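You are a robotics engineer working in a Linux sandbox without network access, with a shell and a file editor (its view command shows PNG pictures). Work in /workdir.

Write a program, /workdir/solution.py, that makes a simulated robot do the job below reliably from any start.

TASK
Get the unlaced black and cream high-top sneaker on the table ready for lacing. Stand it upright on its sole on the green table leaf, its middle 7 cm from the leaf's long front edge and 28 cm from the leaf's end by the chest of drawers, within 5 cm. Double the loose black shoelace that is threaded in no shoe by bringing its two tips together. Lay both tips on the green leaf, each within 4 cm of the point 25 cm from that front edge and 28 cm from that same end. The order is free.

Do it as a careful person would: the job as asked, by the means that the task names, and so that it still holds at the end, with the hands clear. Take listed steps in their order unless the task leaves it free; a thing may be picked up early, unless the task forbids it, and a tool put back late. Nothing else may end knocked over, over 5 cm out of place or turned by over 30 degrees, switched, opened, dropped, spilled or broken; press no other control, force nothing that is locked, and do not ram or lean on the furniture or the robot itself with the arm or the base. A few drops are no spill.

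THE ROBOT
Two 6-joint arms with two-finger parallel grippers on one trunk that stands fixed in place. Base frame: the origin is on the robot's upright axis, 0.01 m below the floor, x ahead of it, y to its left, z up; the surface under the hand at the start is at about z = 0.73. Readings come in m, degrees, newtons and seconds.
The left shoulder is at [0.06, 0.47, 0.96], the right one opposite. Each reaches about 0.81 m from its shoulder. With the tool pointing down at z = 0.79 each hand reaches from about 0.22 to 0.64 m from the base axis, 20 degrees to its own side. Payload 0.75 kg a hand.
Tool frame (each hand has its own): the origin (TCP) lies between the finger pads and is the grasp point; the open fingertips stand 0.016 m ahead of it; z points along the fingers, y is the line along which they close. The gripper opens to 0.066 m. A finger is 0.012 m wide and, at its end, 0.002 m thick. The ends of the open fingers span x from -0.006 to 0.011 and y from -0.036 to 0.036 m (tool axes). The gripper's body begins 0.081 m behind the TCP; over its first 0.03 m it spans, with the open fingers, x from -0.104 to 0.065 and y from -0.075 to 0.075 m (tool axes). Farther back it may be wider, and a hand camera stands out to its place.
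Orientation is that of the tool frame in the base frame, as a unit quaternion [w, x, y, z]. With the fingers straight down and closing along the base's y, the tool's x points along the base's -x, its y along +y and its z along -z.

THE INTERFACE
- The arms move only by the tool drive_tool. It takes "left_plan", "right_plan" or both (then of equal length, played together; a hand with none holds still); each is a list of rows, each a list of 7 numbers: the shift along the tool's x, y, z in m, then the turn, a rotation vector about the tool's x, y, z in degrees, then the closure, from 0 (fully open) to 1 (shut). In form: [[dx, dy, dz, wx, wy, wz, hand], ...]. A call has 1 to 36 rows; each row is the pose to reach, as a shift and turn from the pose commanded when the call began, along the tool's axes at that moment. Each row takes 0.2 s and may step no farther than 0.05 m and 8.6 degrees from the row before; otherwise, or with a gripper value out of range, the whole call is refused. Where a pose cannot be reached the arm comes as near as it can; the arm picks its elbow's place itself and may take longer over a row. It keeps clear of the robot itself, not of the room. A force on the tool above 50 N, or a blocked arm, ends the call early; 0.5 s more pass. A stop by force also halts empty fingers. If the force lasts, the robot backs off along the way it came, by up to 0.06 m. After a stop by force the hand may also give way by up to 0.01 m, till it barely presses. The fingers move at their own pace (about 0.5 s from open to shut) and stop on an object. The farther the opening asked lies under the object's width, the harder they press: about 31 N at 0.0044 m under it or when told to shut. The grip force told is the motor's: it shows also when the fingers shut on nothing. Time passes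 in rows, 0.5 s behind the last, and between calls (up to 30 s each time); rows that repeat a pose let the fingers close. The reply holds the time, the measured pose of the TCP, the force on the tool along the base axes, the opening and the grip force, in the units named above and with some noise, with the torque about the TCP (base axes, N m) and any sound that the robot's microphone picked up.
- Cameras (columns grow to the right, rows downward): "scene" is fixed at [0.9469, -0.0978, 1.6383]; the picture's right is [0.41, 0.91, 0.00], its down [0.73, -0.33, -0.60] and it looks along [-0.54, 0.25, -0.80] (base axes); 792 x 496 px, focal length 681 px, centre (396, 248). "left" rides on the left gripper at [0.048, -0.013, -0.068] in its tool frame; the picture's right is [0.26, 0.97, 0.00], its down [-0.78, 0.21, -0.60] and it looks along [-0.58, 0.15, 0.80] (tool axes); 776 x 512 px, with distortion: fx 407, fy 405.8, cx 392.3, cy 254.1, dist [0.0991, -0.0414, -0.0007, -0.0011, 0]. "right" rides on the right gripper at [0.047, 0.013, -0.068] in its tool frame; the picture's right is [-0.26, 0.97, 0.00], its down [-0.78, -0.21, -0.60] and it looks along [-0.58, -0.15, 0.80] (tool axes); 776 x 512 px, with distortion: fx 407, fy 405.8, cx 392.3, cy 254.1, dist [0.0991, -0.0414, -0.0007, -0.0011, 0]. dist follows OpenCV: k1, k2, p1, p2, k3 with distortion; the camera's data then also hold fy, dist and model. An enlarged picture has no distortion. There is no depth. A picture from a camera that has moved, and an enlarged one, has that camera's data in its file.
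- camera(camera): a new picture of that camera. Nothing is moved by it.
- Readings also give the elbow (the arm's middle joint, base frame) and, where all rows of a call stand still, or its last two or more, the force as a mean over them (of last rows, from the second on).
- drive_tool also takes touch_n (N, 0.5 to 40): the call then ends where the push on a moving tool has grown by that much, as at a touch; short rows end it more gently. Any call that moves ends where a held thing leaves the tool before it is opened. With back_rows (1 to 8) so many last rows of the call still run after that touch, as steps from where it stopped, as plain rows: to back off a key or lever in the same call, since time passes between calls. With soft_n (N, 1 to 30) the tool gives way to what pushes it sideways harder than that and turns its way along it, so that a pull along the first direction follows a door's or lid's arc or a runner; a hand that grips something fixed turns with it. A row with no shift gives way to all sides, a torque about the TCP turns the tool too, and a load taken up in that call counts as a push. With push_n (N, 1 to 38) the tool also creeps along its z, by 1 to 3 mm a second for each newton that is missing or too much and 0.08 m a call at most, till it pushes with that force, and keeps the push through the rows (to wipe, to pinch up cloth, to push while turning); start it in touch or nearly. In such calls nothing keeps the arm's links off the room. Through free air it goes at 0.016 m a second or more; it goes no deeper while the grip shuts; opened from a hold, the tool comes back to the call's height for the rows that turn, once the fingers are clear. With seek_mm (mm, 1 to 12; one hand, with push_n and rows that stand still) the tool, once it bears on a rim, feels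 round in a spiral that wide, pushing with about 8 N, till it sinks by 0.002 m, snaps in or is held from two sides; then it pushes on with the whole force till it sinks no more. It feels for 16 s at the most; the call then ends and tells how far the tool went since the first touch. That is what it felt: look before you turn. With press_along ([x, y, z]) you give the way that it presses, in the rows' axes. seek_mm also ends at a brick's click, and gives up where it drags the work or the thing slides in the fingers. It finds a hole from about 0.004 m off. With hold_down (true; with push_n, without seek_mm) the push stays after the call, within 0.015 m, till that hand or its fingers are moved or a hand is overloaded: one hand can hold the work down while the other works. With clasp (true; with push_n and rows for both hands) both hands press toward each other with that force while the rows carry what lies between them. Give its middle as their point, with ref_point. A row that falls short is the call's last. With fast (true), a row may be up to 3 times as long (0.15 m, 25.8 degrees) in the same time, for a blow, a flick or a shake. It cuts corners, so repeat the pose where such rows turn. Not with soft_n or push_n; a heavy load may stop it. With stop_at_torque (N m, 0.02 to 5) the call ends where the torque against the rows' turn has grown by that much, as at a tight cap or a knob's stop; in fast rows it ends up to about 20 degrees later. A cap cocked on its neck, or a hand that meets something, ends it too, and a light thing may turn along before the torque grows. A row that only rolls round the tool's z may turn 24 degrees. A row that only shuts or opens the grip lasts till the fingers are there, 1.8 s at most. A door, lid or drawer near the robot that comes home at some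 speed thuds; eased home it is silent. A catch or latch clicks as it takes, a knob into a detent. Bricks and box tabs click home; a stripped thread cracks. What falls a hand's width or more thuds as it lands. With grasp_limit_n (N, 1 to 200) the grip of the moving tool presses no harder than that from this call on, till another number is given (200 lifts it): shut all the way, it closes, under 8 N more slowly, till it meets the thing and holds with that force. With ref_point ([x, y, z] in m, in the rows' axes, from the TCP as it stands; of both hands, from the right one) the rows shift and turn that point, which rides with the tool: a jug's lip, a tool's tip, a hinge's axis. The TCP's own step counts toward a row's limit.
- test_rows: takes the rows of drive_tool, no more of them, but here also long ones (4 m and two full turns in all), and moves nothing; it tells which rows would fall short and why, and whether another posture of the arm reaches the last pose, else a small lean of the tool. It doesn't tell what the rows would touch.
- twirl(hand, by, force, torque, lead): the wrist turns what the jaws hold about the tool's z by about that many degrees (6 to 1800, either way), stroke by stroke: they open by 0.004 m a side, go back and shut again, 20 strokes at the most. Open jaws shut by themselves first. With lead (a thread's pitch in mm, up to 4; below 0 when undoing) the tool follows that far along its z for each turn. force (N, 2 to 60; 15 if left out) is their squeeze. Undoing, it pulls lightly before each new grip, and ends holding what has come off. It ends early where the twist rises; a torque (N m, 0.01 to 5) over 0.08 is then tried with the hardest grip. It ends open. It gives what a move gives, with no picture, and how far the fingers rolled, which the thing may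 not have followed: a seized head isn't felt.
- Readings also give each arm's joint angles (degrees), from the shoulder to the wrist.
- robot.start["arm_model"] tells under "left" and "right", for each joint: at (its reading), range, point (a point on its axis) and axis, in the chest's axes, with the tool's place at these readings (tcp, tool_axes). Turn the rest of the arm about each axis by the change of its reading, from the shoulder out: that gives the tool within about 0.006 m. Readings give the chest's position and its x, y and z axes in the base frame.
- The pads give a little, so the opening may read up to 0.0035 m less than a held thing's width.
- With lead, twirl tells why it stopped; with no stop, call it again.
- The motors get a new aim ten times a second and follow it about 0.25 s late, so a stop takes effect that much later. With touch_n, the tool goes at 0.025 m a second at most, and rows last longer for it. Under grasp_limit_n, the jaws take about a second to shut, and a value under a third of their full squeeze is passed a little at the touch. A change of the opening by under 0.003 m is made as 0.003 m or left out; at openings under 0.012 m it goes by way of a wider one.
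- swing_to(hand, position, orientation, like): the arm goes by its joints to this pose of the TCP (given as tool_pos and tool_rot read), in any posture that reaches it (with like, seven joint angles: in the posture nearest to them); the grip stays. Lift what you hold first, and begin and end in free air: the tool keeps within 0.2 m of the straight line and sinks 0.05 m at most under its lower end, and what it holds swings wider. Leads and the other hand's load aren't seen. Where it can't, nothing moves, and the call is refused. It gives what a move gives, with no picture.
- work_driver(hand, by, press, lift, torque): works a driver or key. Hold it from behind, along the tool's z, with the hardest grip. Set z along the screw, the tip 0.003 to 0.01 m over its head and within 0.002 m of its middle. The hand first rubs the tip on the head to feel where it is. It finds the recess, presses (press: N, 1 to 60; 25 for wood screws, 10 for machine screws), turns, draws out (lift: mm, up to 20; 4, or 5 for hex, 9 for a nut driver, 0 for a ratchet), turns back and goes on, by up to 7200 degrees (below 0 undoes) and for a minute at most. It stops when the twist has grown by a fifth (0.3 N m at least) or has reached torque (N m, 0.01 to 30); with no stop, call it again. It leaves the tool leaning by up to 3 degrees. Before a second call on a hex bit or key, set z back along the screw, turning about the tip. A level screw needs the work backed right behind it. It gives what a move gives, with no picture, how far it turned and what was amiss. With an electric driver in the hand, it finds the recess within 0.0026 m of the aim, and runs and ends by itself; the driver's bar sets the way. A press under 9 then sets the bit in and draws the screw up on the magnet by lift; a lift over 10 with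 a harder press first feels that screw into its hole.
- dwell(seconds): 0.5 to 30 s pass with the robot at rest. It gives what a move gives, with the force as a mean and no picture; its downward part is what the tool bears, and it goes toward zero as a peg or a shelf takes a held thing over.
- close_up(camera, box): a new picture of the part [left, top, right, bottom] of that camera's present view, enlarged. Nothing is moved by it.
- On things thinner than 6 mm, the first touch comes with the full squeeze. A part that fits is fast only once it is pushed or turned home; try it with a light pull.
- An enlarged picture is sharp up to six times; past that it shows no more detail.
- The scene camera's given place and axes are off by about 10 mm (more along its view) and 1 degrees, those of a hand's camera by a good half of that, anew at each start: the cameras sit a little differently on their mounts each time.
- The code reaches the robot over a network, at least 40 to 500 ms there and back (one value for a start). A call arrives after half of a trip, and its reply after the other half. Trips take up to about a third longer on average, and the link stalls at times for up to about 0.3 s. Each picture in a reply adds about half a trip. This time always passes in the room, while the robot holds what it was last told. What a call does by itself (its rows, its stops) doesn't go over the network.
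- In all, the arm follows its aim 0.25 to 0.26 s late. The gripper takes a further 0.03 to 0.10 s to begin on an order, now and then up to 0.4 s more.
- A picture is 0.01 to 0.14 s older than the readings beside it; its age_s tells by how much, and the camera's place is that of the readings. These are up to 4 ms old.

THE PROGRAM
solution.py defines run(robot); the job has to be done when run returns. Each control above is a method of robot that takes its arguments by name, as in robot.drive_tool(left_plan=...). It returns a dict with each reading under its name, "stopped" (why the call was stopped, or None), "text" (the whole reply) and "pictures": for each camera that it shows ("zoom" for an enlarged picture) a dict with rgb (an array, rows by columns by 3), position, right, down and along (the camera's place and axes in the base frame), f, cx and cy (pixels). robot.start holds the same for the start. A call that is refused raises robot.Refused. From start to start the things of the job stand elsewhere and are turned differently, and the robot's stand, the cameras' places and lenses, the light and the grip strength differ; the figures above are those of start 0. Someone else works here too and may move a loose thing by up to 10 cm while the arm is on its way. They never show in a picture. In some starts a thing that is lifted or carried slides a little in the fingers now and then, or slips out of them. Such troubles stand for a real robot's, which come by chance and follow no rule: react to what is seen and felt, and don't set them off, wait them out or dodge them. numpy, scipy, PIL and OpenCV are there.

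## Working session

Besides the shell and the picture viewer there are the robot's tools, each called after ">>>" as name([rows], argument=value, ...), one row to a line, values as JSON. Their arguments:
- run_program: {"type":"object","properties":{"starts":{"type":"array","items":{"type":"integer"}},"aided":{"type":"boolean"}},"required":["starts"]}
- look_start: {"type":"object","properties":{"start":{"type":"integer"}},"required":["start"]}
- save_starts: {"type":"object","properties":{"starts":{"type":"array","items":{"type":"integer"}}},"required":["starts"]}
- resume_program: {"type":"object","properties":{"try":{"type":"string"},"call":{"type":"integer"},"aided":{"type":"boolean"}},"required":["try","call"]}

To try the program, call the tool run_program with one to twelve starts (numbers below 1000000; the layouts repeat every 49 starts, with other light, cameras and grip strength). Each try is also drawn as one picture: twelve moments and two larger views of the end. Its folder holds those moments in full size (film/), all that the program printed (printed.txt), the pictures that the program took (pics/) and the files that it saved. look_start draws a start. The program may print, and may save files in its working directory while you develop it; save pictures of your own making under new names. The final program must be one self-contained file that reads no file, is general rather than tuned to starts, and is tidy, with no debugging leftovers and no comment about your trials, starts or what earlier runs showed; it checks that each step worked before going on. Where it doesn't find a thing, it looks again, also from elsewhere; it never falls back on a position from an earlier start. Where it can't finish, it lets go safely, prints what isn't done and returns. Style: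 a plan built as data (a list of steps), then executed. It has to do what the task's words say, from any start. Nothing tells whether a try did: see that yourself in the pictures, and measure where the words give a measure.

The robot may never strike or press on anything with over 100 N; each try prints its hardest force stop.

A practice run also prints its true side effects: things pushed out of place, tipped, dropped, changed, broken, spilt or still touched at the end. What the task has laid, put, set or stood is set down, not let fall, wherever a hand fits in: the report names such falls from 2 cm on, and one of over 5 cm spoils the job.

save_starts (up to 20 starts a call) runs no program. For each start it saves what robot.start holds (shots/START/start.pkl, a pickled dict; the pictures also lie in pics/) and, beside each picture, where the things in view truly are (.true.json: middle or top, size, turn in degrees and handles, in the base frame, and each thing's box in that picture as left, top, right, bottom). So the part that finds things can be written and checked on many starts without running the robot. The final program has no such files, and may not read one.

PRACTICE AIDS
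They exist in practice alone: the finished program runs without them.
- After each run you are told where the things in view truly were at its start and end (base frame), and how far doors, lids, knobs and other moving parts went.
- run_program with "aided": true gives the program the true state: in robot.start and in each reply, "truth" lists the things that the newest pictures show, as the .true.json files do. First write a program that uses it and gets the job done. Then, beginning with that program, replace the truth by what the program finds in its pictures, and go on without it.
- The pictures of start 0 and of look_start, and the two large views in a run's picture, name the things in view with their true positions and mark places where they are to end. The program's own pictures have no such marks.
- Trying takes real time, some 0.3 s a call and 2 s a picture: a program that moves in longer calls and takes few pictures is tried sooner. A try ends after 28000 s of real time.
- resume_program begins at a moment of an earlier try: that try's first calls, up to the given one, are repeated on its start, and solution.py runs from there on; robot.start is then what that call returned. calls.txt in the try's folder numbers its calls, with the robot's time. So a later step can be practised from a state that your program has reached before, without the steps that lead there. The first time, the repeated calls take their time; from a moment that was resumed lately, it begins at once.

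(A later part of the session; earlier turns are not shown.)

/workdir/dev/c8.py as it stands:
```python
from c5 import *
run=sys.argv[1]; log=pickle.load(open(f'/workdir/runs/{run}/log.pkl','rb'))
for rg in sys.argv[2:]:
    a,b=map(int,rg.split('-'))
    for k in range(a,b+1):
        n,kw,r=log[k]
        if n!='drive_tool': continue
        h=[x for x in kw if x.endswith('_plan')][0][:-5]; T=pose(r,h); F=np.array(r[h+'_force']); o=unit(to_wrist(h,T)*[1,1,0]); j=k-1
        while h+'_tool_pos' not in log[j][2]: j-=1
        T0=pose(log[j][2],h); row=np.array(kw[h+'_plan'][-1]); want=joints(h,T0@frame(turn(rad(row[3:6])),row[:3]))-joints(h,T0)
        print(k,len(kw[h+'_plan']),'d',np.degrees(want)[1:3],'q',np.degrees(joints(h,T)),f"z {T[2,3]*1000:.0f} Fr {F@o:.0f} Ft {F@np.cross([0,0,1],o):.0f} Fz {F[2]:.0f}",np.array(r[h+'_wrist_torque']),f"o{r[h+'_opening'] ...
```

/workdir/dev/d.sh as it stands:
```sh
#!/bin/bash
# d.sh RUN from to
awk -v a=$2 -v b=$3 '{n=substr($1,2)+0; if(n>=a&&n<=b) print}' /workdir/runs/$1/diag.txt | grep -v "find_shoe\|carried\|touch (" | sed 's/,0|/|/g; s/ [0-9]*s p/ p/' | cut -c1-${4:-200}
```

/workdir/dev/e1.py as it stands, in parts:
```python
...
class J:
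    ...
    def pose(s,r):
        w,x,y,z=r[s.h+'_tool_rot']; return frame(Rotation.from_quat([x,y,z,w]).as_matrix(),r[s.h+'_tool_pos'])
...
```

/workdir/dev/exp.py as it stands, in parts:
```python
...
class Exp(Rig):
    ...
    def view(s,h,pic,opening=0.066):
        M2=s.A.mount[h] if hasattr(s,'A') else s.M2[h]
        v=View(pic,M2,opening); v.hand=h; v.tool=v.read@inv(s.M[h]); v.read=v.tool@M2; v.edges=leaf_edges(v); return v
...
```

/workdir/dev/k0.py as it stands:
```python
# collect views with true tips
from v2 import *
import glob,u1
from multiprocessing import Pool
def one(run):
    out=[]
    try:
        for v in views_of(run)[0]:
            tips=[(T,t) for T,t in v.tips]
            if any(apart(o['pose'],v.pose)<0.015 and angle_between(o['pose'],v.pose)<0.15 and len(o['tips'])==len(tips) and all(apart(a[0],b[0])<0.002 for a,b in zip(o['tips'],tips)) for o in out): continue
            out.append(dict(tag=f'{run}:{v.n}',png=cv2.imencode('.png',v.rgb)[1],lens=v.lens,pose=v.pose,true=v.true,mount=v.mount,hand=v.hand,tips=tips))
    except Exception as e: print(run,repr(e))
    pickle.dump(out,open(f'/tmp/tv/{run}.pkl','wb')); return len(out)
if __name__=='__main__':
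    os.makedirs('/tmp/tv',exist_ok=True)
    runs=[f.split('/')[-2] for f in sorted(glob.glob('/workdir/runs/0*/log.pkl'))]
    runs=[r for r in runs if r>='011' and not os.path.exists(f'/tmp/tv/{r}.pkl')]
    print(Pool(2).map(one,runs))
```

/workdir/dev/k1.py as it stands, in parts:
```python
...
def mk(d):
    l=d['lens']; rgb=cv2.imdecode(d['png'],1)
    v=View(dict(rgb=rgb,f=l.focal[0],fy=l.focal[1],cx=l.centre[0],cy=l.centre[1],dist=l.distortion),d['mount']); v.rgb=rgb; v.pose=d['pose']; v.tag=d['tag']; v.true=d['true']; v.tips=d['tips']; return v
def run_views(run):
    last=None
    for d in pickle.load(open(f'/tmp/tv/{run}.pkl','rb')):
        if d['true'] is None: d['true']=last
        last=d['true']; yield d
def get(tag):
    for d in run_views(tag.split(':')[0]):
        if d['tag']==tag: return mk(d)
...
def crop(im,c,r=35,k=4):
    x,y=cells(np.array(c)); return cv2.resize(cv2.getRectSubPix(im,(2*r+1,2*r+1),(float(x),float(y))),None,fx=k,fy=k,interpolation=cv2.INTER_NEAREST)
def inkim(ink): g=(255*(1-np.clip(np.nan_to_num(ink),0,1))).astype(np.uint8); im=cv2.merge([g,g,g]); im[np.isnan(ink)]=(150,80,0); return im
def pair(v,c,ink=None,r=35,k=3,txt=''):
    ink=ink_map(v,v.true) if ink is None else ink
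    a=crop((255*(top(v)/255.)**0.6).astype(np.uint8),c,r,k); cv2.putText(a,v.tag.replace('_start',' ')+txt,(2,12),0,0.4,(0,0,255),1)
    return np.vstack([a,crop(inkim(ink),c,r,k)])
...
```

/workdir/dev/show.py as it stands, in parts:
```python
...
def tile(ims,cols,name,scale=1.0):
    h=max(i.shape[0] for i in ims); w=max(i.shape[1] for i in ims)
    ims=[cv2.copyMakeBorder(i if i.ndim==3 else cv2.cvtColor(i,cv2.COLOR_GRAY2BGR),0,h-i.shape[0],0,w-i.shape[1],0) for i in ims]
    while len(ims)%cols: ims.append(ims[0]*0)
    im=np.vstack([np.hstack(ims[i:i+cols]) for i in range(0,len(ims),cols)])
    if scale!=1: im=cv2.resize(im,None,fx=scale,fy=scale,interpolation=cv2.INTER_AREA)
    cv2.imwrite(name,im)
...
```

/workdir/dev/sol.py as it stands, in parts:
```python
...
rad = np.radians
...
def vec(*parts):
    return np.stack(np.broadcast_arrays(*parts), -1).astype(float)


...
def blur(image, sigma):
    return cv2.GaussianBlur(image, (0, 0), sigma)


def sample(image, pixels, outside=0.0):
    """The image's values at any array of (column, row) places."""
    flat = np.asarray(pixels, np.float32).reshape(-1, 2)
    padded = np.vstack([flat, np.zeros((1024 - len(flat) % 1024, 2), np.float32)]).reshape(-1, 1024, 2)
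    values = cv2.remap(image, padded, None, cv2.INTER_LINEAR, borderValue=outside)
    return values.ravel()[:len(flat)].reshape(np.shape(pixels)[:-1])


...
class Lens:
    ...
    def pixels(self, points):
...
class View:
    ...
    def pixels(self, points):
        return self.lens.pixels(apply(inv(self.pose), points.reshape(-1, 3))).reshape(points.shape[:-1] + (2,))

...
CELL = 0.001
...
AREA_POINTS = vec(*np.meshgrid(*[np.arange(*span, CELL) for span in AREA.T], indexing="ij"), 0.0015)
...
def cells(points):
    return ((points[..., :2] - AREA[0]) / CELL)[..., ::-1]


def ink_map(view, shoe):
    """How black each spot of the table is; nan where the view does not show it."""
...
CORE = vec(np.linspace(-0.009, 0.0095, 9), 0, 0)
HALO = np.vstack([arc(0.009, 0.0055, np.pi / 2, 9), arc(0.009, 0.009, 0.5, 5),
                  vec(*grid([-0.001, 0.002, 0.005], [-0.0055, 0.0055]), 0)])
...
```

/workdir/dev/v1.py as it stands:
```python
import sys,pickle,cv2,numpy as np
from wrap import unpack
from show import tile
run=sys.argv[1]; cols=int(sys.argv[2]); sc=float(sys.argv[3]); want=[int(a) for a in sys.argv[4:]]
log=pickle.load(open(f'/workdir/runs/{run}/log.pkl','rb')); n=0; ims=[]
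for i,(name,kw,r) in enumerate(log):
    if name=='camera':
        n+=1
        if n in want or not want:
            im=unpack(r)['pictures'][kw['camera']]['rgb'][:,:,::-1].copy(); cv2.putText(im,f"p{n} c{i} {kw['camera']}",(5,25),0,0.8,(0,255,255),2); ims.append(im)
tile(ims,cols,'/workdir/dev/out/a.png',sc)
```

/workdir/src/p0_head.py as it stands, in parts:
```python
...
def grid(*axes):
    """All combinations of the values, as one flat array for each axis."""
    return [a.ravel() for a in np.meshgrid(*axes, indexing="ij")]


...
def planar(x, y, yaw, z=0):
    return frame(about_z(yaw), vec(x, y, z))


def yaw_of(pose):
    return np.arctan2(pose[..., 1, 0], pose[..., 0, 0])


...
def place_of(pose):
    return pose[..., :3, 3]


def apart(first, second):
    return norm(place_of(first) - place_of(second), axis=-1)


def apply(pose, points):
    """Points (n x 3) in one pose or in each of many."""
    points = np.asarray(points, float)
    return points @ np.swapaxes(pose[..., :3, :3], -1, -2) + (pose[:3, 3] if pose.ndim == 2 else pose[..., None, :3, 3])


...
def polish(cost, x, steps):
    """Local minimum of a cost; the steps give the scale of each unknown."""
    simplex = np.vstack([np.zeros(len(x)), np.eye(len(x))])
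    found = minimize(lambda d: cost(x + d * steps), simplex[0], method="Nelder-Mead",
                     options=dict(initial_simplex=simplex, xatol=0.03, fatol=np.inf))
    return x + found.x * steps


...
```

View /workdir/dev/out/b.png

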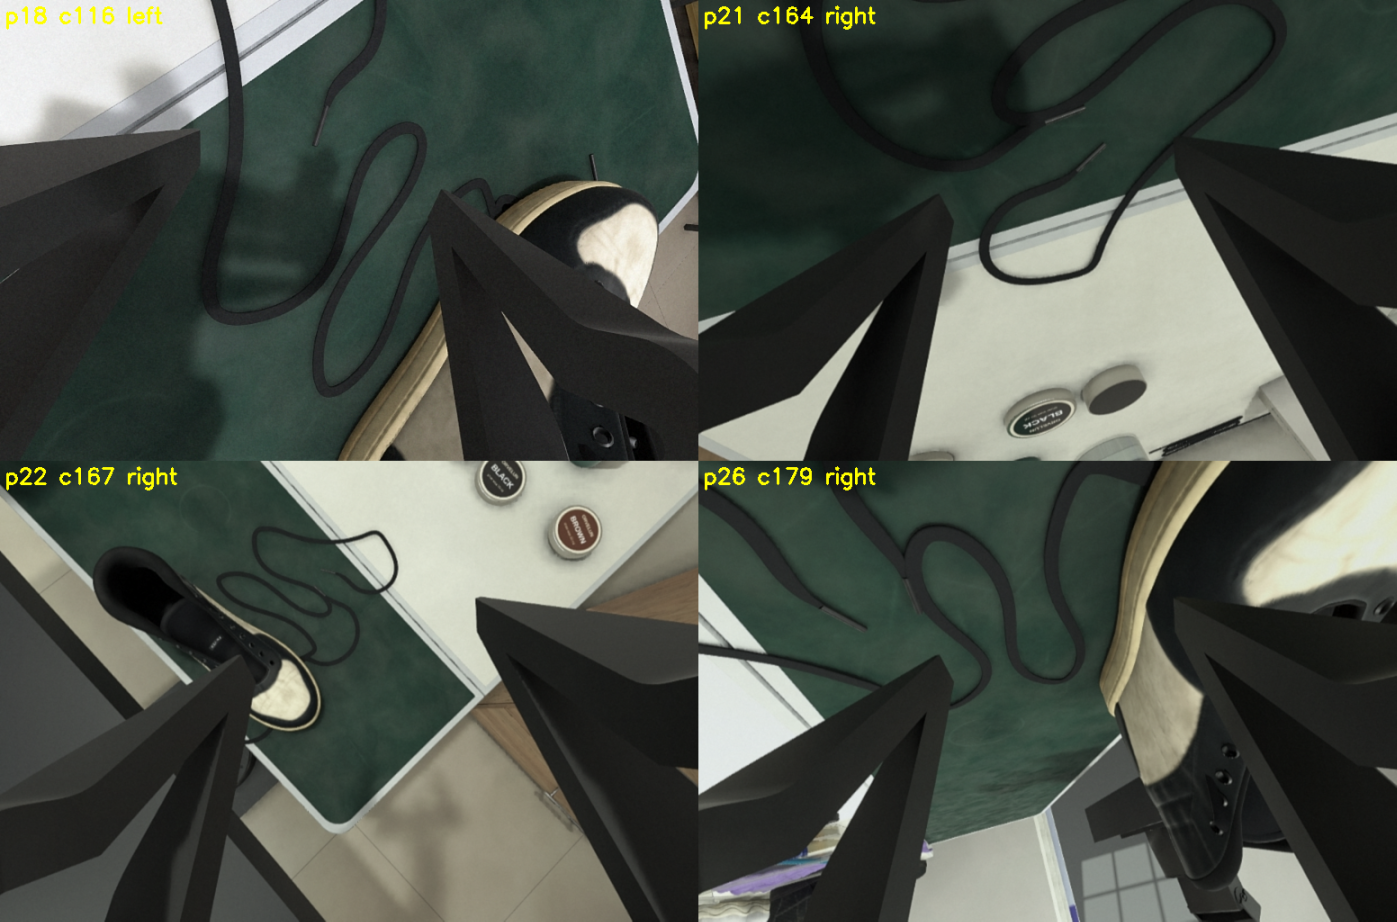

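View /workdir/dev/out/a.png

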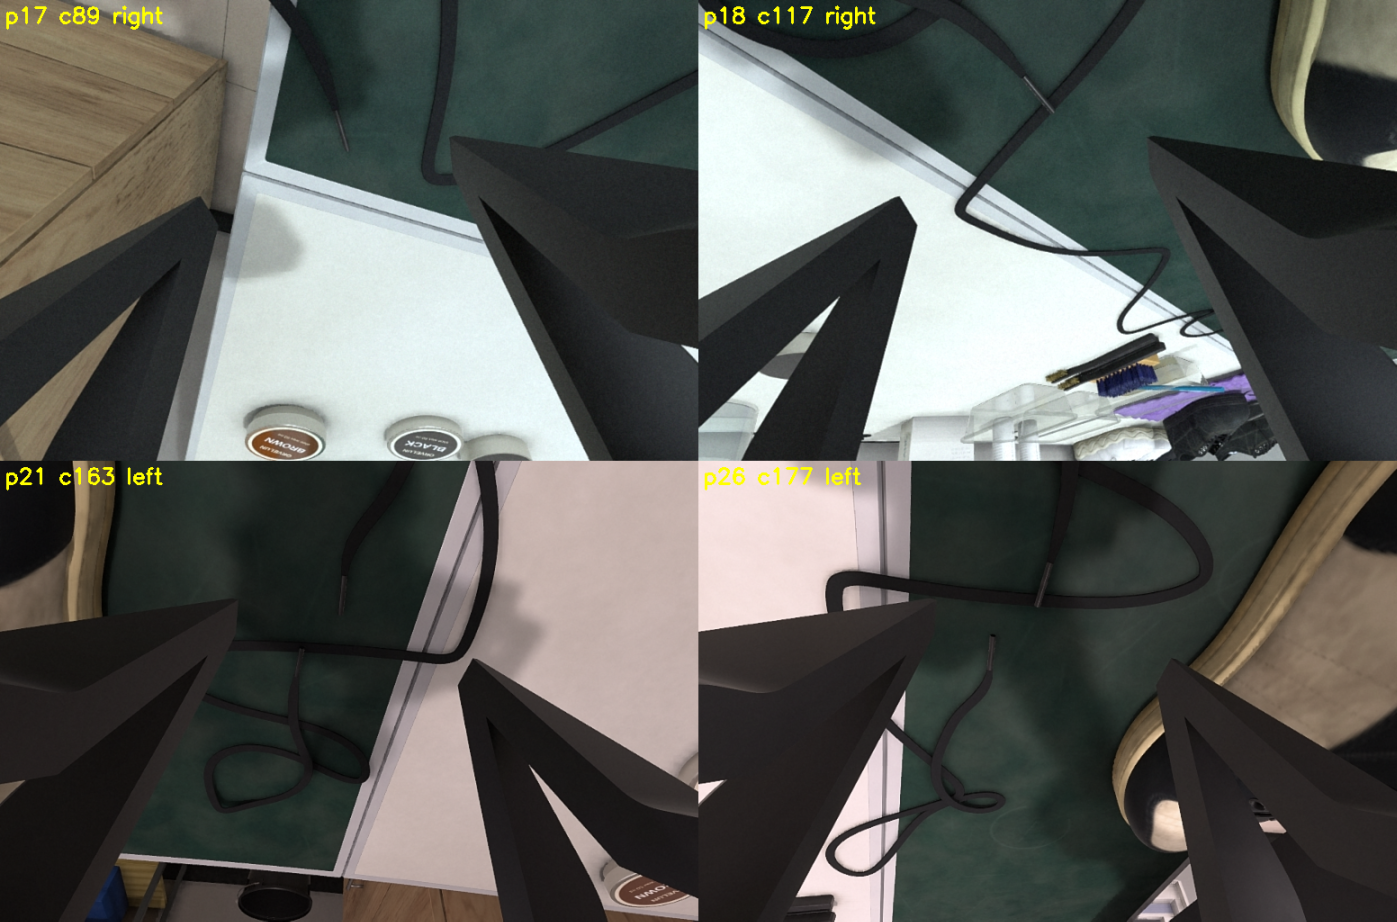

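```bash
cd /workdir/dev; ls /tmp/tv | wc -l; cat v2.py; cat k2.py; cat show.py; grep -h "sorted goal" -B1 ../runs/02[1-5]*/diag.txt | grep -v "^--" | cut -c1-170 | paste - - | sed 's/\[[0-9]* [0-9]*s p[0-9]*\]//g; s/ tips.*true//; s/laid.*//' | head -70
```

```text
46
import sys,io,os,pickle
import wrap
from wrap import *
from show import tile
def views_of(run):
    """views with poses, rebuilt from the log without running the job's logic"""
    f=f'/workdir/runs/{run}/views.pkl'
    log=pickle.load(open(f'/workdir/runs/{run}/log.pkl','rb')); st=unpack(log[0][2]); M={}; recs=[]; op={h:OPEN for h in HANDS}; L=Log.__new__(Log); L.things={}; L.last={}; L.see(st)
    for i,(n,kw,r) in enumerate(log):
        for h in HANDS: op[h]=r.get(h+'_opening',op[h])
        if n=='camera' and kw['camera']!='scene':
            r=unpack(r); L.see(r); recs.append((kw['camera'],r['pictures'][kw['camera']],op[kw['camera']],L.true('high-top sneaker'),L.true('lace tip'),i))
    G={}
    for h in HANDS:
        w,x,y,z=st[h+'_tool_rot']; G[h]=inv(frame(Rotation.from_quat([x,y,z,w]).as_matrix(),st[h+'_tool_pos']))@camera_pose(st['pictures'][h])
        M[h]=fit_mount([st['pictures'][h]]+[r[1] for r in recs[:4] if r[0]==h],G[h])
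    V=[]
    for n,(h,p,o,ts,tt,i) in enumerate(recs):
        v=View(p,M[h],o); v.hand=h; v.rgb=p['rgb']; v.n=n+1; v.call=i; v.mount=M[h]; v.reading=camera_pose(p)@inv(G[h]); v.b=border_rays(v); v.true=planar(*ts[0][0][:2,3],yaw_of(ts[0][0])) if ts else None; v.tips=tt; V.append(v)
    A=Atlas(rough_leaf([v.reading@v.mount for v in V[:4]],[v.b for v in V[:4]]))
    fs=[A.learn_borders(A.locator(v.hand,v.reading),v.mount,*v.b) for v in V[:4]]
    for v,g in zip(V,fs): v.pose=g()@v.mount
    def more():
        yield from V[:4]
        for v in V[4:]: v.pose=A.learn_borders(A.locator(v.hand,v.reading),v.mount,*v.b)()@v.mount; yield v
    return more(),A,L
def dots(im,v,Sh,col=None):
    P,Ar,C=FINE_SKIN[:3]; f=((apply(inv(Sh),place_of(v.pose))-P)*Ar).sum(1)>0
    for q,c in zip(v.pixels(apply(Sh,P))[f].astype(int),C[f]): cv2.circle(im,tuple(map(int,q.clip(-9,2000))),1,col or ((0,0,255) if c else (0,255,0)),-1)
if __name__=='__main__':
    ims=[]
    for a in sys.argv[3:]:
        run,ns=a.split(':'); ns=[int(n) for n in ns.split(',')]
        for v in views_of(run)[0]:
            if v.n in ns:
                im=(255*(v.rgb[:,:,::-1]/255.)**0.7).astype(np.uint8).copy()
                if v.true is not None: dots(im,v,v.true)
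                cv2.putText(im,f'{run} p{v.n}',(5,25),0,0.8,(0,255,255),2); ims.append(im)
            if v.n==max(ns): break
    tile(ims,int(sys.argv[1]),'/workdir/dev/out/a.png',float(sys.argv[2]))
from k1 import *
from multiprocessing import Pool
def one(run):
    out=[]
    for d in run_views(run):
        if d['pose'][2,3]>0.23: continue
        v=mk(d); ink=ink_map(v,v.true); found=find_tips(ink); used=set()
        for T,t in v.tips:
            if T[2,3]>0.008 or np.isnan(sample(ink,cells(apply(T,np.vstack([CORE*1.8,HALO*1.2]))),np.nan)).any() or norm((place_of(T)-place_of(v.pose))[:2])>0.12: continue
            m=[i for i,f in enumerate(found) if apart(f.pose,T)<0.016 and abs(wrap(yaw_of(f.pose)-yaw_of(T)))<0.4][:1]
            s=found[m[0]].score if m else 0; e=(inv(T)@found[m[0]].pose)[:2,3] if m else None
            out.append(('T',s,v.tag,e,pair(v,place_of(T),ink,txt=f' {s:.2f}') if s<0.5 else None))
        for f in found:
            if f.score>0.25 and not any(apart(f.pose,T)<0.025 and abs(wrap(yaw_of(f.pose)-yaw_of(T)))<0.6 for T,t in v.tips): out.append(('F',f.score,v.tag,None,pair(v,place_of(f.pose),ink,txt=f' F{f.score:.2f}')))
    return out
if __name__=='__main__':
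    R=sum(Pool(2).map(one,[f[8:-4] for f in sorted(glob.glob('/tmp/tv/*.pkl')) if f[8:]>=(sys.argv+['0'])[1]]),[])
    T=[r for r in R if r[0]=='T']; F=sorted([r for r in R if r[0]=='F'],key=lambda r:-r[1])
    print(len(T),np.percentile([r[1] for r in T],[0,5,10,25,50]).round(2),[round(r[1],2) for r in F]); E=np.array([r[3] for r in T if r[3] is not None])*1000; print(E.mean(0),E.std(0))
    ims=[r[4] for r in T if r[4] is not None][:14]+[r[4] for r in F][:7]
    if ims: tile(ims,7,'out/a.png')
import sys,glob,pickle,cv2,numpy as np
def tile(ims,cols,name,scale=1.0):
    h=max(i.shape[0] for i in ims); w=max(i.shape[1] for i in ims)
    ims=[cv2.copyMakeBorder(i if i.ndim==3 else cv2.cvtColor(i,cv2.COLOR_GRAY2BGR),0,h-i.shape[0],0,w-i.shape[1],0) for i in ims]
    while len(ims)%cols: ims.append(ims[0]*0)
    im=np.vstack([np.hstack(ims[i:i+cols]) for i in range(0,len(ims),cols)])
    if scale!=1: im=cv2.resize(im,None,fx=scale,fy=scale,interpolation=cv2.INTER_AREA)
    cv2.imwrite(name,im)
def load(run):
    d=(glob.glob(f'/workdir/runs/{run}') or glob.glob(f'/workdir/runs/{run}*'))[0]
    return [pickle.load(open(f,'rb')) for f in sorted(glob.glob(d+'/v*.pkl'))]
if __name__=='__main__':
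    V=load(sys.argv[1]); cols=int(sys.argv[2]); sc=float(sys.argv[3])
    idx=[int(a) for a in sys.argv[4:]] or range(len(V))
    ims=[]
    for i in idx:
        im=V[i]['pic']['rgb'][:,:,::-1].copy(); cv2.putText(im,f"{i} {V[i]['cam']} {V[i]['tag']}",(5,25),0,0.8,(0,255,255),2); ims.append(im)
    tile(ims,cols,'/workdir/dev/out/a.png',sc)
   (252,291,1|-1)t7 (227,160,1|-103)t3	 sorted goal (250,289,0|-19) 
   (252,291,1|-0)t6 (251,272,1|-174)t1	 sorted goal (254,276,0|180) 
   (247,288,1|-120)t0 (183,18,1|-169)t2	 sorted goal (250,289,0|-120) 
   (247,288,1|-119)t0 (267,281,1|105)t3	 sorted goal (266,280,0|117) 
   (249,288,2|-117)t0 (282,14,2|-151)t1	 sorted goal (250,289,0|-118) 
   (249,288,2|-117)t0 (237,273,2|128)t1	 sorted goal (242,268,0|141) 
   (210,537,1|143)t1 (237,273,1|23)t120	 sorted goal (250,271,0|-5) 
   (244,291,2|-108)t8 (237,273,1|24)t120	 sorted goal (246,288,0|-106) 
   (256,291,2|123)t2 (102,123,2|-13)t0	 sorted goal (250,289,0|148) 
   (257,290,2|123)t2 (227,277,2|97)t12	 sorted goal (242,276,0|7) 
   (251,288,1|-36)t5 (182,6,1|-121)t2	 sorted goal (250,289,0|-43) 
   (251,288,1|-36)t5 (252,274,1|169)t3	 sorted goal (250,272,0|171) 
   (165,505,1|-64)t1 (250,271,2|47)t16	 sorted goal (250,271,0|33) 
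   (241,283,2|-65)t5 (250,270,2|47)t15	 sorted goal (238,284,0|-69) 
   (232,245,4|87)t6	 sorted goal (250,271,0|64) 
   (250,290,2|-86)t7 (232,245,4|87)t6	 sorted goal (250,289,0|-94) 
   (249,289,1|-7)t4 (228,102,1|41)t3	 sorted goal (250,289,0|-28) 
   (248,290,1|-7)t4 (270,292,3|-48)t38	 sorted goal (266,284,0|-100) 
   (193,517,1|94)t2 (267,274,1|45)t0	 sorted goal (250,271,0|83) 
   (249,289,1|-166)t1 (267,274,1|45)t0	 sorted goal (254,288,0|-164) 
   (264,514,2|-60)t2 (227,260,2|171)t3	 sorted goal (250,271,0|138) 
   (226,247,2|180)t3	 sorted goal (250,271,0|144) 
   (226,251,2|177)t3	 sorted goal (250,271,0|147) 
   (226,253,2|175)t3	 sorted goal (250,271,0|145) 
   (226,252,2|176)t3	 sorted goal (250,271,0|145) 
   (227,249,2|178)t3	 sorted goal (250,271,0|145) 
   (229,254,2|174)t3	 sorted goal (250,271,0|148) 
```

```bash
cd /workdir/dev; (OMP_NUM_THREADS=1 python3 k0.py > /tmp/k0.out 2>&1 &); ./d.sh 025_start9 60 150 200; python3 v1.py 025_start9 3 0.62 13 14 16 17 18 20
```

```text
[82 p16] stock shoe (69,278|-89) true (71,276,76|-90)t0 leads (178,81|-62)0.9 (265,513|-63)0.7 (304,268|-170)0.2 true (264,514,2|-60)t2 (180,80,2|-61)t3
[82 p16] plan_tip right 0.6 (176,85,16|-62) 0 -> (251,264,15|156) 24
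[86 p17]   tips (176,84|-61)0.85/27 true (264,514,2|-60)t2 (180,80,2|-61)t3
[86 p17] plan_tip right 0.6 (174,89,16|-61) 0 -> (250,262,15|138) 24
[95 p17] grip right 0.0017 (176,91,17|-61) [ -8. -12.  15.]
[114 p18]   tips (227,259|172)0.80/50 true (264,514,2|-60)t2 (227,260,2|171)t3
[114 p18] sorted goal (250,271|138) laid leads (227,259|172) (265,513|-63) (304,268|-170)
[114 p18] plan_tip left 0.0 (232,259,16|172) 0 -> (254,268,16|144) 0
[119 p19]   tips (227,261|170)0.76/50 true (227,260,2|171)t3
[119 p19] plan_tip left 0.0 (232,260,16|170) 0 -> (253,269,17|144) 6
[128 p19] grip left 0.0017 (233,259,18|170) [ 5. -6. 13.]
[147 p20]   tips (227,250|177)0.72/34 true (226,247,2|180)t3
[147 p20] sorted goal (250,271|144) laid leads (227,250|177) (265,513|-63) (304,268|-170)
[147 p20] plan_tip left 0.0 (232,249,16|177) 0 -> (253,270,17|144) 6
[149 p21]   tips (227,249|-179)0.74/37 true (226,247,2|180)t3
[149 p21] plan_tip left 0.1 (232,249,16|-179) 0 -> (253,269,17|147) 6
```

View /workdir/dev/out/a.png

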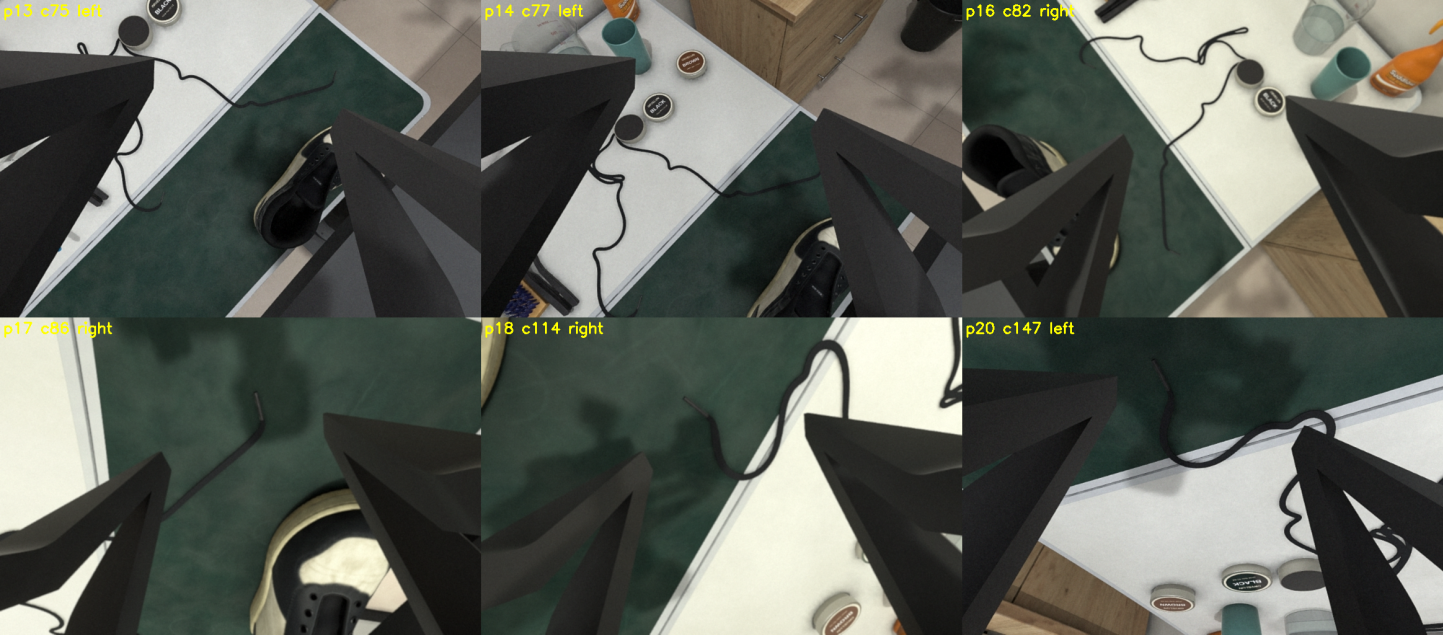

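```bash
cd /workdir/dev; sleep 200; cat /tmp/k0.out; ls /tmp/tv | wc -l
```

```text
[]
46
```

```bash
cd /workdir/dev; ls /tmp/tv | tr '\n' ' '; cat > k5.py <<'E'
# sheet of aglets in close views, rectified at fine scale
from k1 import *
from multiprocessing import Pool
def patch(v,T,img,r=0.02,c=0.0003):
    a=np.arange(-r,r,c); pts=apply(planar(*T[:2,3],yaw_of(T),0.0015),vec(*grid(a,a[len(a)//4:-len(a)//4]),0)).reshape(len(a),-1,3)
    return cv2.remap(img,v.pixels(pts).astype(np.float32),None,cv2.INTER_CUBIC)
def one(run):
    out=[]
    for d in run_views(run):
        if d['pose'][2,3]>0.23: continue
        v=mk(d)
        for T,t in v.tips:
            if T[2,3]>0.008 or norm((place_of(T)-place_of(v.pose))[:2])>0.12: continue
            if sample(v.free.astype(np.float32),v.pixels(apply(T,CORE*2))).min()<1: continue
            lv=np.median(v.rgb.mean(2)/np.maximum(v.light,1e-3))
            p=patch(v,T,v.rgb[:,:,::-1].copy()).astype(np.float32)/lv*110
            out.append((v.tag,p.clip(0,255).astype(np.uint8)))
    return out[:4]
if __name__=='__main__':
    R=sum(Pool(2).map(one,[f[8:-4] for f in sorted(glob.glob('/tmp/tv/*.pkl')) if f[8:]>='021']),[])
    print(len(R)); tile([r[1] for r in R[:110]],22,'out/a.png')
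E
OMP_NUM_THREADS=1 python3 k5.py
```

```text
011_start0.pkl 011_start1.pkl 011_start28.pkl 012_start0.pkl 014_start0.pkl 014_start1.pkl 014_start11.pkl 014_start28.pkl 015_start1.pkl 015_start28.pkl 020_start1.pkl 020_start11.pkl 020_start20.pkl 020_start28.pkl 021_start1.pkl 021_start10.pkl 021_start12.pkl 021_start18.pkl 021_start20.pkl 021_start22.pkl 021_start28.pkl 021_start30.pkl 021_start41.pkl 021_start48.pkl 021_start5.pkl 021_start6.pkl 023_start1.pkl 023_start10.pkl 023_start18.pkl 023_start24.pkl 023_start28.pkl 023_start35.pkl 023_start41.pkl 023_start48.pkl 025_start17.pkl 025_start2.pkl 025_start21.pkl 025_start3.pkl 025_start32.pkl 025_start33.pkl 025_start36.pkl 025_start4.pkl 025_start45.pkl 025_start47.pkl 025_start7.pkl 025_start9.pkl 115
```

View /workdir/dev/out/a.png

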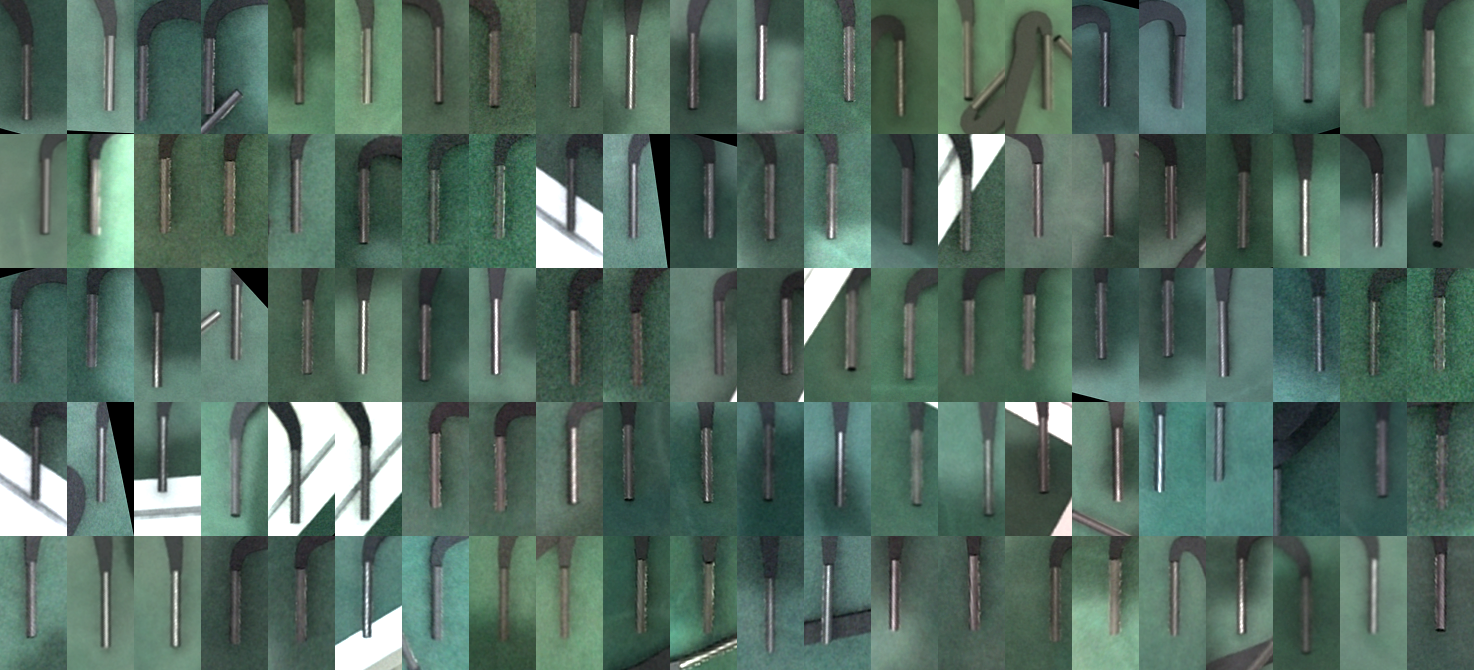

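```bash
cd /workdir/dev; awk '$1>=123&&$1<=145' ../runs/025_start45/moves.txt; echo; awk '$1>=88&&$1<=126' ../runs/025_start47/moves.txt; ./d.sh 025_start47 85 150 200; python3 c8.py 025_start45 126-131; python3 c8.py 025_start47 94-100
```

```text
125 l err [1. 1. 2.] F 6 z 43 elb 112 o29.7 reach
126 l err [ 0.  0. -0.] F 6 z 30 elb 112 o29.7 touch_down
127 l err [-2. -0. -1.] F 6 z 21 elb 112 o29.7 touch_down
128 l err [-0. -1.  2.] F 21 z 17 elb 112 o30.4 touch_down
129 l err [ 1. -2.  5.] F 37 z 17 elb 112 o31.7 touch_down
131 l err [-1.  1. -3.] F 9 z 104 elb 110 o30.0 withdraw
133 l err [ 0.  3. -0.] F 8 z 116 elb 110 o66.0 travel
136 l err [ 0. -1.  4.] F 7 z 45 elb 112 o30.0 reach
137 l err [ 0.  0. -0.] F 7 z 41 elb 112 o30.0 reach
138 l err [-2.  0. -0.] F 10 z 29 elb 112 o30.0 touch_down
139 l err [ 3. -1.  0.] F 13 z 21 elb 111 o30.0 touch_down
140 l err [0. 0. 1.] F 12 z 17 elb 112 o30.4 touch_down
141 l err [1. 0. 5.] F 29 z 17 elb 112 o31.4 touch_down
142 l err [ 2. -0.  5.] F 46 z 17 elb 112 o33.0 touch_down
145 l err [ -2.  -0. -10.] F 10 z 24 elb 111 o2.0 carry

89 l err [-1.  4.  0.] F 14 z 431 elb 99 o65.6 travel
91 r err [ 0. -2.  4.] F 6 z 120 elb 110 o65.9 travel
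94 r err [2. 2. 0.] F 11 z 41 elb 104 o30.0 reach
95 r err [-1. -1.  0.] F 7 z 29 elb 105 o30.0 touch_down
96 r err [2. 1. 0.] F 12 z 21 elb 104 o30.0 touch_down
97 r err [-0. -1.  1.] F 11 z 17 elb 105 o29.7 touch_down
98 r err [ 0. -1.  5.] F 33 z 17 elb 105 o29.4 touch_down
100 r err [-1. -0. -4.] F 10 z 103 elb 103 o30.0 withdraw
102 r err [-1. -0. -1.] F 15 z 115 elb 109 o65.9 travel
105 r err [2. 1. 5.] F 11 z 46 elb 105 o30.0 reach
106 r err [-0. -1. -0.] F 7 z 41 elb 105 o30.0 reach
107 r err [1. 1. 1.] F 12 z 30 elb 105 o30.0 touch_down
108 r err [-0. -0.  0.] F 7 z 22 elb 105 o30.0 touch_down
109 r err [-2. -1.  0.] F 15 z 17 elb 105 o30.0 touch_down
110 r err [-1. -1.  5.] F 38 z 17 elb 105 o30.0 touch_down
112 r err [-1. -0. -5.] F 10 z 102 elb 103 o30.0 withdraw
114 r err [-2. -1. -0.] F 15 z 116 elb 109 o65.9 travel
117 r err [3. 1. 6.] F 11 z 47 elb 105 o30.0 reach
118 r err [-1.  0. -2.] F 6 z 39 elb 105 o30.0 reach
119 r err [1. 0. 1.] F 11 z 29 elb 104 o30.0 touch_down
120 r err [-1. -1. -0.] F 7 z 21 elb 105 o30.0 touch_down
121 r err [1. 1. 1.] F 16 z 17 elb 104 o30.0 touch_down
122 r err [2. 1. 5.] F 24 z 17 elb 104 o29.7 touch_down
123 r err [2. 1. 5.] F 34 z 17 elb 104 o29.7 touch_down
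126 r err [ -1.  -5. -11.] F 11 z 24 elb 105 o1.9 carry
[87 p12]   tips (247,292|-7)0.84/19 true (249,289,1|-7)t4 (228,102,1|41)t3
[87 p12] sorted goal (250,289|-28) laid (247,292|-7) leads (225,101|41)
[87 p12] plan_tip right 0.1 (225,102,16|-139) 0 -> (246,273,16|-110) 0
[92 p13]   tips (227,102|41)0.79/46 true (249,289,1|-7)t4 (228,102,1|41)t3
[92 p13] plan_tip right 0.3 (228,103,16|-139) 0 -> (265,280,16|75) 12
[99 p13] drive SETBACK the right hand was stopped: stopped in row 1 (right hand): the force o
[99 p13] touch_down SETBACK the right hand was stopped: stopped in row 1 (right hand): the force o
[99 p13] PRINT lay the other tip beside it: the right hand was stopped: stopped in row 1 (right hand): the force on the tool 
[101 p13] plan_tip right 0.3 (228,103,16|-139) 0 -> (265,280,16|75) 12
[103 p14]   tips (225,101|41)0.84/45 true (249,289,1|-7)t4 (228,102,1|41)t3
[103 p14] plan_tip right 0.1 (226,102,16|-139) 0 -> (266,281,16|80) 6
[111 p14] drive SETBACK the right hand was stopped: stopped in row 1 (right hand): the force o
[111 p14] touch_down SETBACK the right hand was stopped: stopped in row 1 (right hand): the force o
[111 p14] PRINT lay the other tip beside it: the right hand was stopped: stopped in row 1 (right hand): the force on the tool 
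[113 p14] plan_tip right 0.1 (226,102,16|-139) 0 -> (266,281,16|80) 6
[115 p15]   tips (225,101|41)0.82/45 true (249,289,1|-7)t4 (228,102,1|41)t3
[115 p15] plan_tip right 0.1 (226,102,16|-139) 0 -> (265,281,16|80) 6
[125 p15] grip right 0.0019 (224,107,16|-139) [-3.  3. 20.]
[144 p16]   tips (243,291|-5)0.50/16 true (248,290,1|-7)t4 (270,292,3|-48)t38
[144 p16] sorted goal (266,284|-100) laid (243,291|-5) (266,284|-100) leads
126 2 d [2.  0.1] q [-20.8  37.4 112.    1.8  32.3 103.4] z 745 Fr 4 Ft 1 Fz 5 [ 0.1  0.4 -0.1] o29.7  
127 2 d [ 1.5 -0. ] q [-21.   39.1 112.    1.6  31.  102.8] z 735 Fr -1 Ft 2 Fz 6 [0.1 0.4 0. ] o29.7  
128 1 d [ 0.9 -0.7] q [-20.9  39.6 112.2   1.5  29.6 102.6] z 731 Fr -15 Ft -2 Fz 14 [ 0.2  0.4 -0.1] o30.4  
129 1 d [ 1.  -0.7] q [-20.9  39.7 112.    1.3  29.6 102.9] z 732 Fr -20 Ft -6 Fz 30 [ 0.4  0.8 -0.1] o31.7  
130 1 d [ 0.9 -0.1] q [-20.9  39.9 111.6   1.3  30.1 102.9] z 731 Fr 1 Ft -1 Fz 0 [ 0.  -0.2  0. ] o33.3 in row 1  e force on the too
131 7 d [-14.9  -1.8] q [-21.2  25.9 110.4   1.2  45.5 102.8] z 818 Fr -2 Ft 1 Fz -9 [-0.1 -0.4 -0. ] o30.0  
94 8 d [15.4 -5.7] q [ 34.2  39.  104.2   2.7  38.8   5.6] z 758 Fr -9 Ft 0 Fz 5 [-0.2  0.3 -0. ] o30.0  
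95 3 d [1.5 1.6] q [ 34.3  40.3 105.2   2.3  36.4   6.2] z 746 Fr 4 Ft 1 Fz 6 [-0.2  0.3  0. ] o30.0  
96 3 d [ 1.4 -1.4] q [ 34.3  41.9 104.3   2.2  35.7   6.4] z 738 Fr -11 Ft 1 Fz 6 [-0.1  0.3 -0. ] o30.0  
97 2 d [0.6 1.3] q [ 34.2  42.4 104.8   2.2  34.8   6.4] z 734 Fr 3 Ft -0 Fz 10 [-0.2  0.4  0. ] o29.7  
98 2 d [ 0.9 -0.9] q [ 34.1  42.4 104.8   2.8  34.7   5.3] z 734 Fr -21 Ft -2 Fz 26 [0.  0.5 0.1] o29.4  
99 1 d [ 0.9 -0.4] q [ 34.1  42.4 104.8   2.6  34.7   5.5] z 734 Fr -1 Ft -0 Fz 3 [ 0.2  0.  -0. ] o30.0 in row 1  he force on the to
100 8 d [-13.7  -2. ] q [ 33.9  29.9 103.4   1.9  48.8   6.1] z 819 Fr -1 Ft 0 Fz -10 [ 0.3 -0.2 -0.1] o30.0  
```

```bash
cd /workdir/dev; cp -r ../src src_v4; cat > k6.py <<'E'
from k1 import *
def sheen_map(view,ink,c=0.5):
    ppc=view.lens.focal[0]*CELL/view.pose[2,3]; q=view.pixels(AREA_POINTS)
    light,green=[sample(blur(im,max(0.3,0.4*ppc)),q) for im in (view.light,view.green)]
    tone=blur(np.log(light+0.1)-c*green,0.5)
    lighter=tone-cv2.medianBlur(cv2.medianBlur(tone,5),5)
    lighter2=tone-blur(cv2.morphologyEx(blur(tone,0.8),cv2.MORPH_OPEN,cv2.getStructuringElement(cv2.MORPH_ELLIPSE,(9,9))),1)
    return tone,np.clip(lighter2/0.3,0,1)*np.clip(1.5*(1-green),0,1)+0*ink
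if __name__=='__main__':
    ims=[]
    for tag in '025_start33:21 025_start33:26 025_start45:18 025_start45:21 025_start45:26 025_start45:35 025_start47:16 023_start24:16 023_start35:16 023_start48:16'.split():
        v=get(tag)
        if v is None: continue
        ink=ink_map(v,v.true); tone,sh=sheen_map(v,ink); c=[0.24,0.27]
        ims.append(np.vstack([pair(v,c,ink,r=45,k=2),crop(inkim(1-(tone+0.9)),c,45,2),crop(inkim(sh),c,45,2)]))
    tile(ims,len(ims),'out/a.png')
E
OMP_NUM_THREADS=1 python3 k6.py
```

```text
(no output)
```

View /workdir/dev/out/a.png

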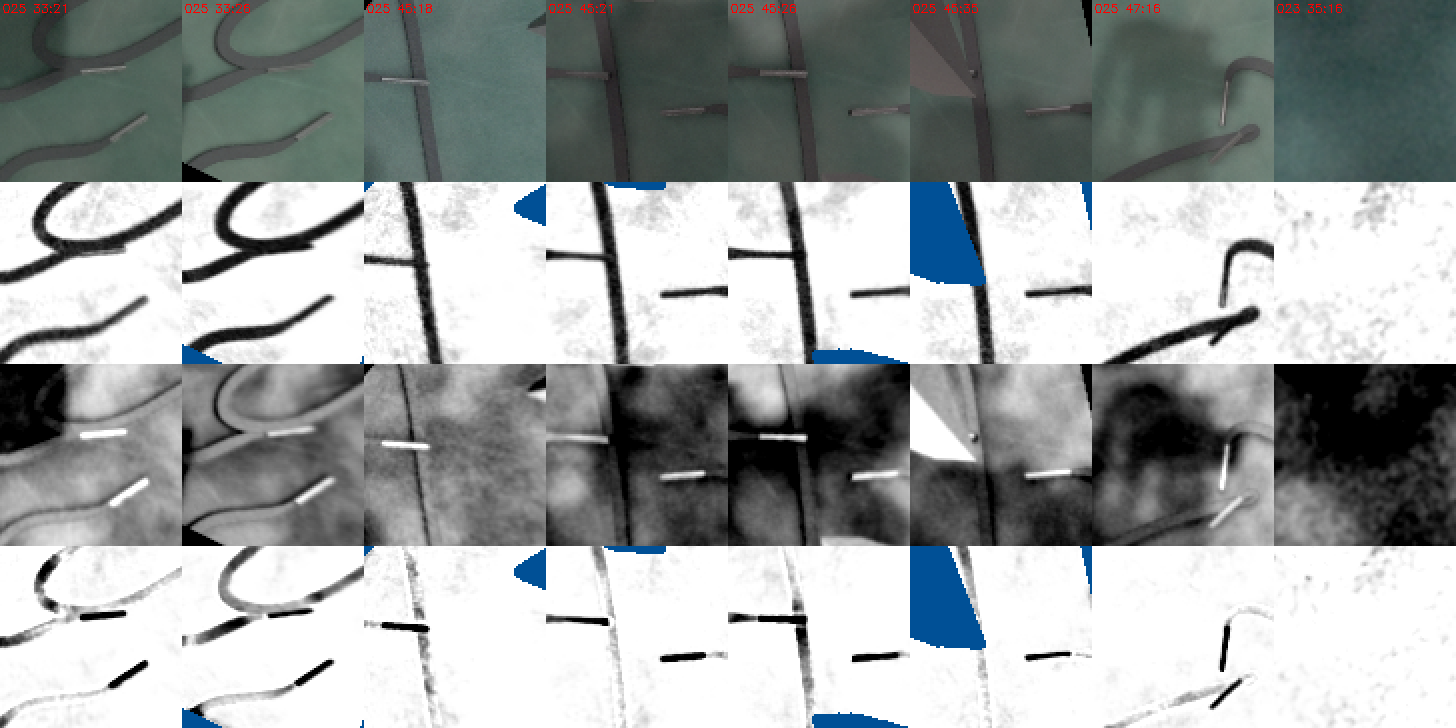

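```bash
cd /workdir/dev; cat > k7.py <<'E'
from k1 import *
from multiprocessing import Pool
C=float(sys.argv[1]); GAP=float(sys.argv[2])/1000; WE=float(sys.argv[3])
def sheen_map(view,ink):
    ppc=view.lens.focal[0]*CELL/view.pose[2,3]
    tone=blur(np.log(view.light+0.1)-C*view.green,max(0.3,0.5*ppc))
    return np.where((abs(AREA_POINTS[...,0]-0.15)<0.141)&(AREA_POINTS[...,1]>0.004),sample(tone,view.pixels(AREA_POINTS))+0*ink,np.nan)
BAR=vec(*grid([0,-GAP,GAP],np.linspace(-0.009,0.009,12)),0)[:,[1,0,2]]
ENDS=vec([-0.016,-0.014,0.014,0.016],0,0)
def bar_score(sheen,poses):
    core,left,right=np.moveaxis(sample(sheen,cells(apply(poses,BAR)),np.nan).reshape(poses.shape[:-2]+(3,3,4)).mean(-1),-2,0)
    ends=sample(sheen,cells(apply(poses,ENDS)),np.nan).reshape(poses.shape[:-2]+(2,2)).mean(-1)
    ridge=(core-np.maximum(left,right)).min(-1); stop=(core[...,::2]-ends).min(-1)
    return np.nan_to_num(np.minimum(ridge,WE*stop)*0.7+0.15*(ridge+stop))
def bars(ink,sheen):
    spots=AREA_POINTS[(ink>0.15)&(sheen-blur(np.nan_to_num(sheen,nan=-0.4),3)>0.04)]
    poses=planar(spots[:,:1],spots[:,1:2],rad(np.arange(0,180,8))).reshape(-1,4,4)
    scores=bar_score(sheen,poses); out=[]
    while len(scores) and scores.max()>0.05 and len(out)<4:
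        seed=poses[scores.argmax()]
        fit=planar(*polish(lambda p:-bar_score(sheen,planar(*p)),np.r_[seed[:2,3],yaw_of(seed)],np.array([0.001,0.001,0.06])))
        out.append((fit,float(bar_score(sheen,fit)))); scores[apart(poses,seed)<0.007]=0
    return out
def one(run):
    out=[]
    for d in run_views(run):
        if d['pose'][2,3]>0.23: continue
        v=mk(d); ink=ink_map(v,v.true); t0=time.time(); sh=sheen_map(v,ink); found=bars(ink,sh)
        pic=lambda T,txt:np.vstack([pair(v,place_of(T),ink,txt=txt,r=25),crop(inkim(1-(sh+0.9)),place_of(T),25,3)])
        for T,t in v.tips:
            if T[2,3]>0.008 or np.isnan(sample(sh,cells(apply(T,np.vstack([CORE*2.2,HALO*1.2]))),np.nan)).any() or norm((place_of(T)-place_of(v.pose))[:2])>0.12: continue
            m=[f for f in found if apart(f[0],T)<0.016 and abs(np.sin(yaw_of(f[0])-yaw_of(T)))<0.4][:1]
            s=m[0][1] if m else 0
            out.append(('T',s,v.tag,pic(T,f' {s:.2f}')))
        for f,s in found:
            if not any(apart(f,T)<0.02 and abs(np.sin(yaw_of(f)-yaw_of(T)))<0.5 for T,t in v.tips): out.append(('F',s,v.tag,pic(f,f' F{s:.2f}')))
    return out
if __name__=='__main__':
    R=sum(Pool(2).map(one,[f[8:-4] for f in sorted(glob.glob('/tmp/tv/*.pkl')) if f[8:]>='021']),[])
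    T=sorted([r for r in R if r[0]=='T'],key=lambda r:r[1]); F=sorted([r for r in R if r[0]=='F'],key=lambda r:-r[1])
    print(len(T),np.percentile([r[1] for r in T],[0,2,5,10,25,50]).round(2),[round(r[1],2) for r in F[:14]])
    print([(r[2][9:],round(r[1],2)) for r in T if r[2][:11] in('025_start33','025_start45','025_start47')][:12])
    tile([r[3] for r in T[:5]+F[:5]],10,'out/a.png')
E
time OMP_NUM_THREADS=1 python3 k7.py 0.42 2.8 1
```

```text
162 [0.06 0.2  0.23 0.26 0.33 0.47] [0.23, 0.17, 0.17, 0.16, 0.15, 0.15, 0.15, 0.15, 0.15, 0.14, 0.14, 0.13, 0.13, 0.13]
[('47:16', 0.25), ('47:12', 0.25), ('45:19', 0.3), ('33:18', 0.33), ('47:13', 0.33), ('45:109', 0.33), ('45:26', 0.34), ('45:17', 0.35), ('33:19', 0.38), ('45:35', 0.39), ('47:11', 0.4), ('45:41', 0.43)]
real	0m31.714s
user	0m43.393s
sys	0m1.965s
```

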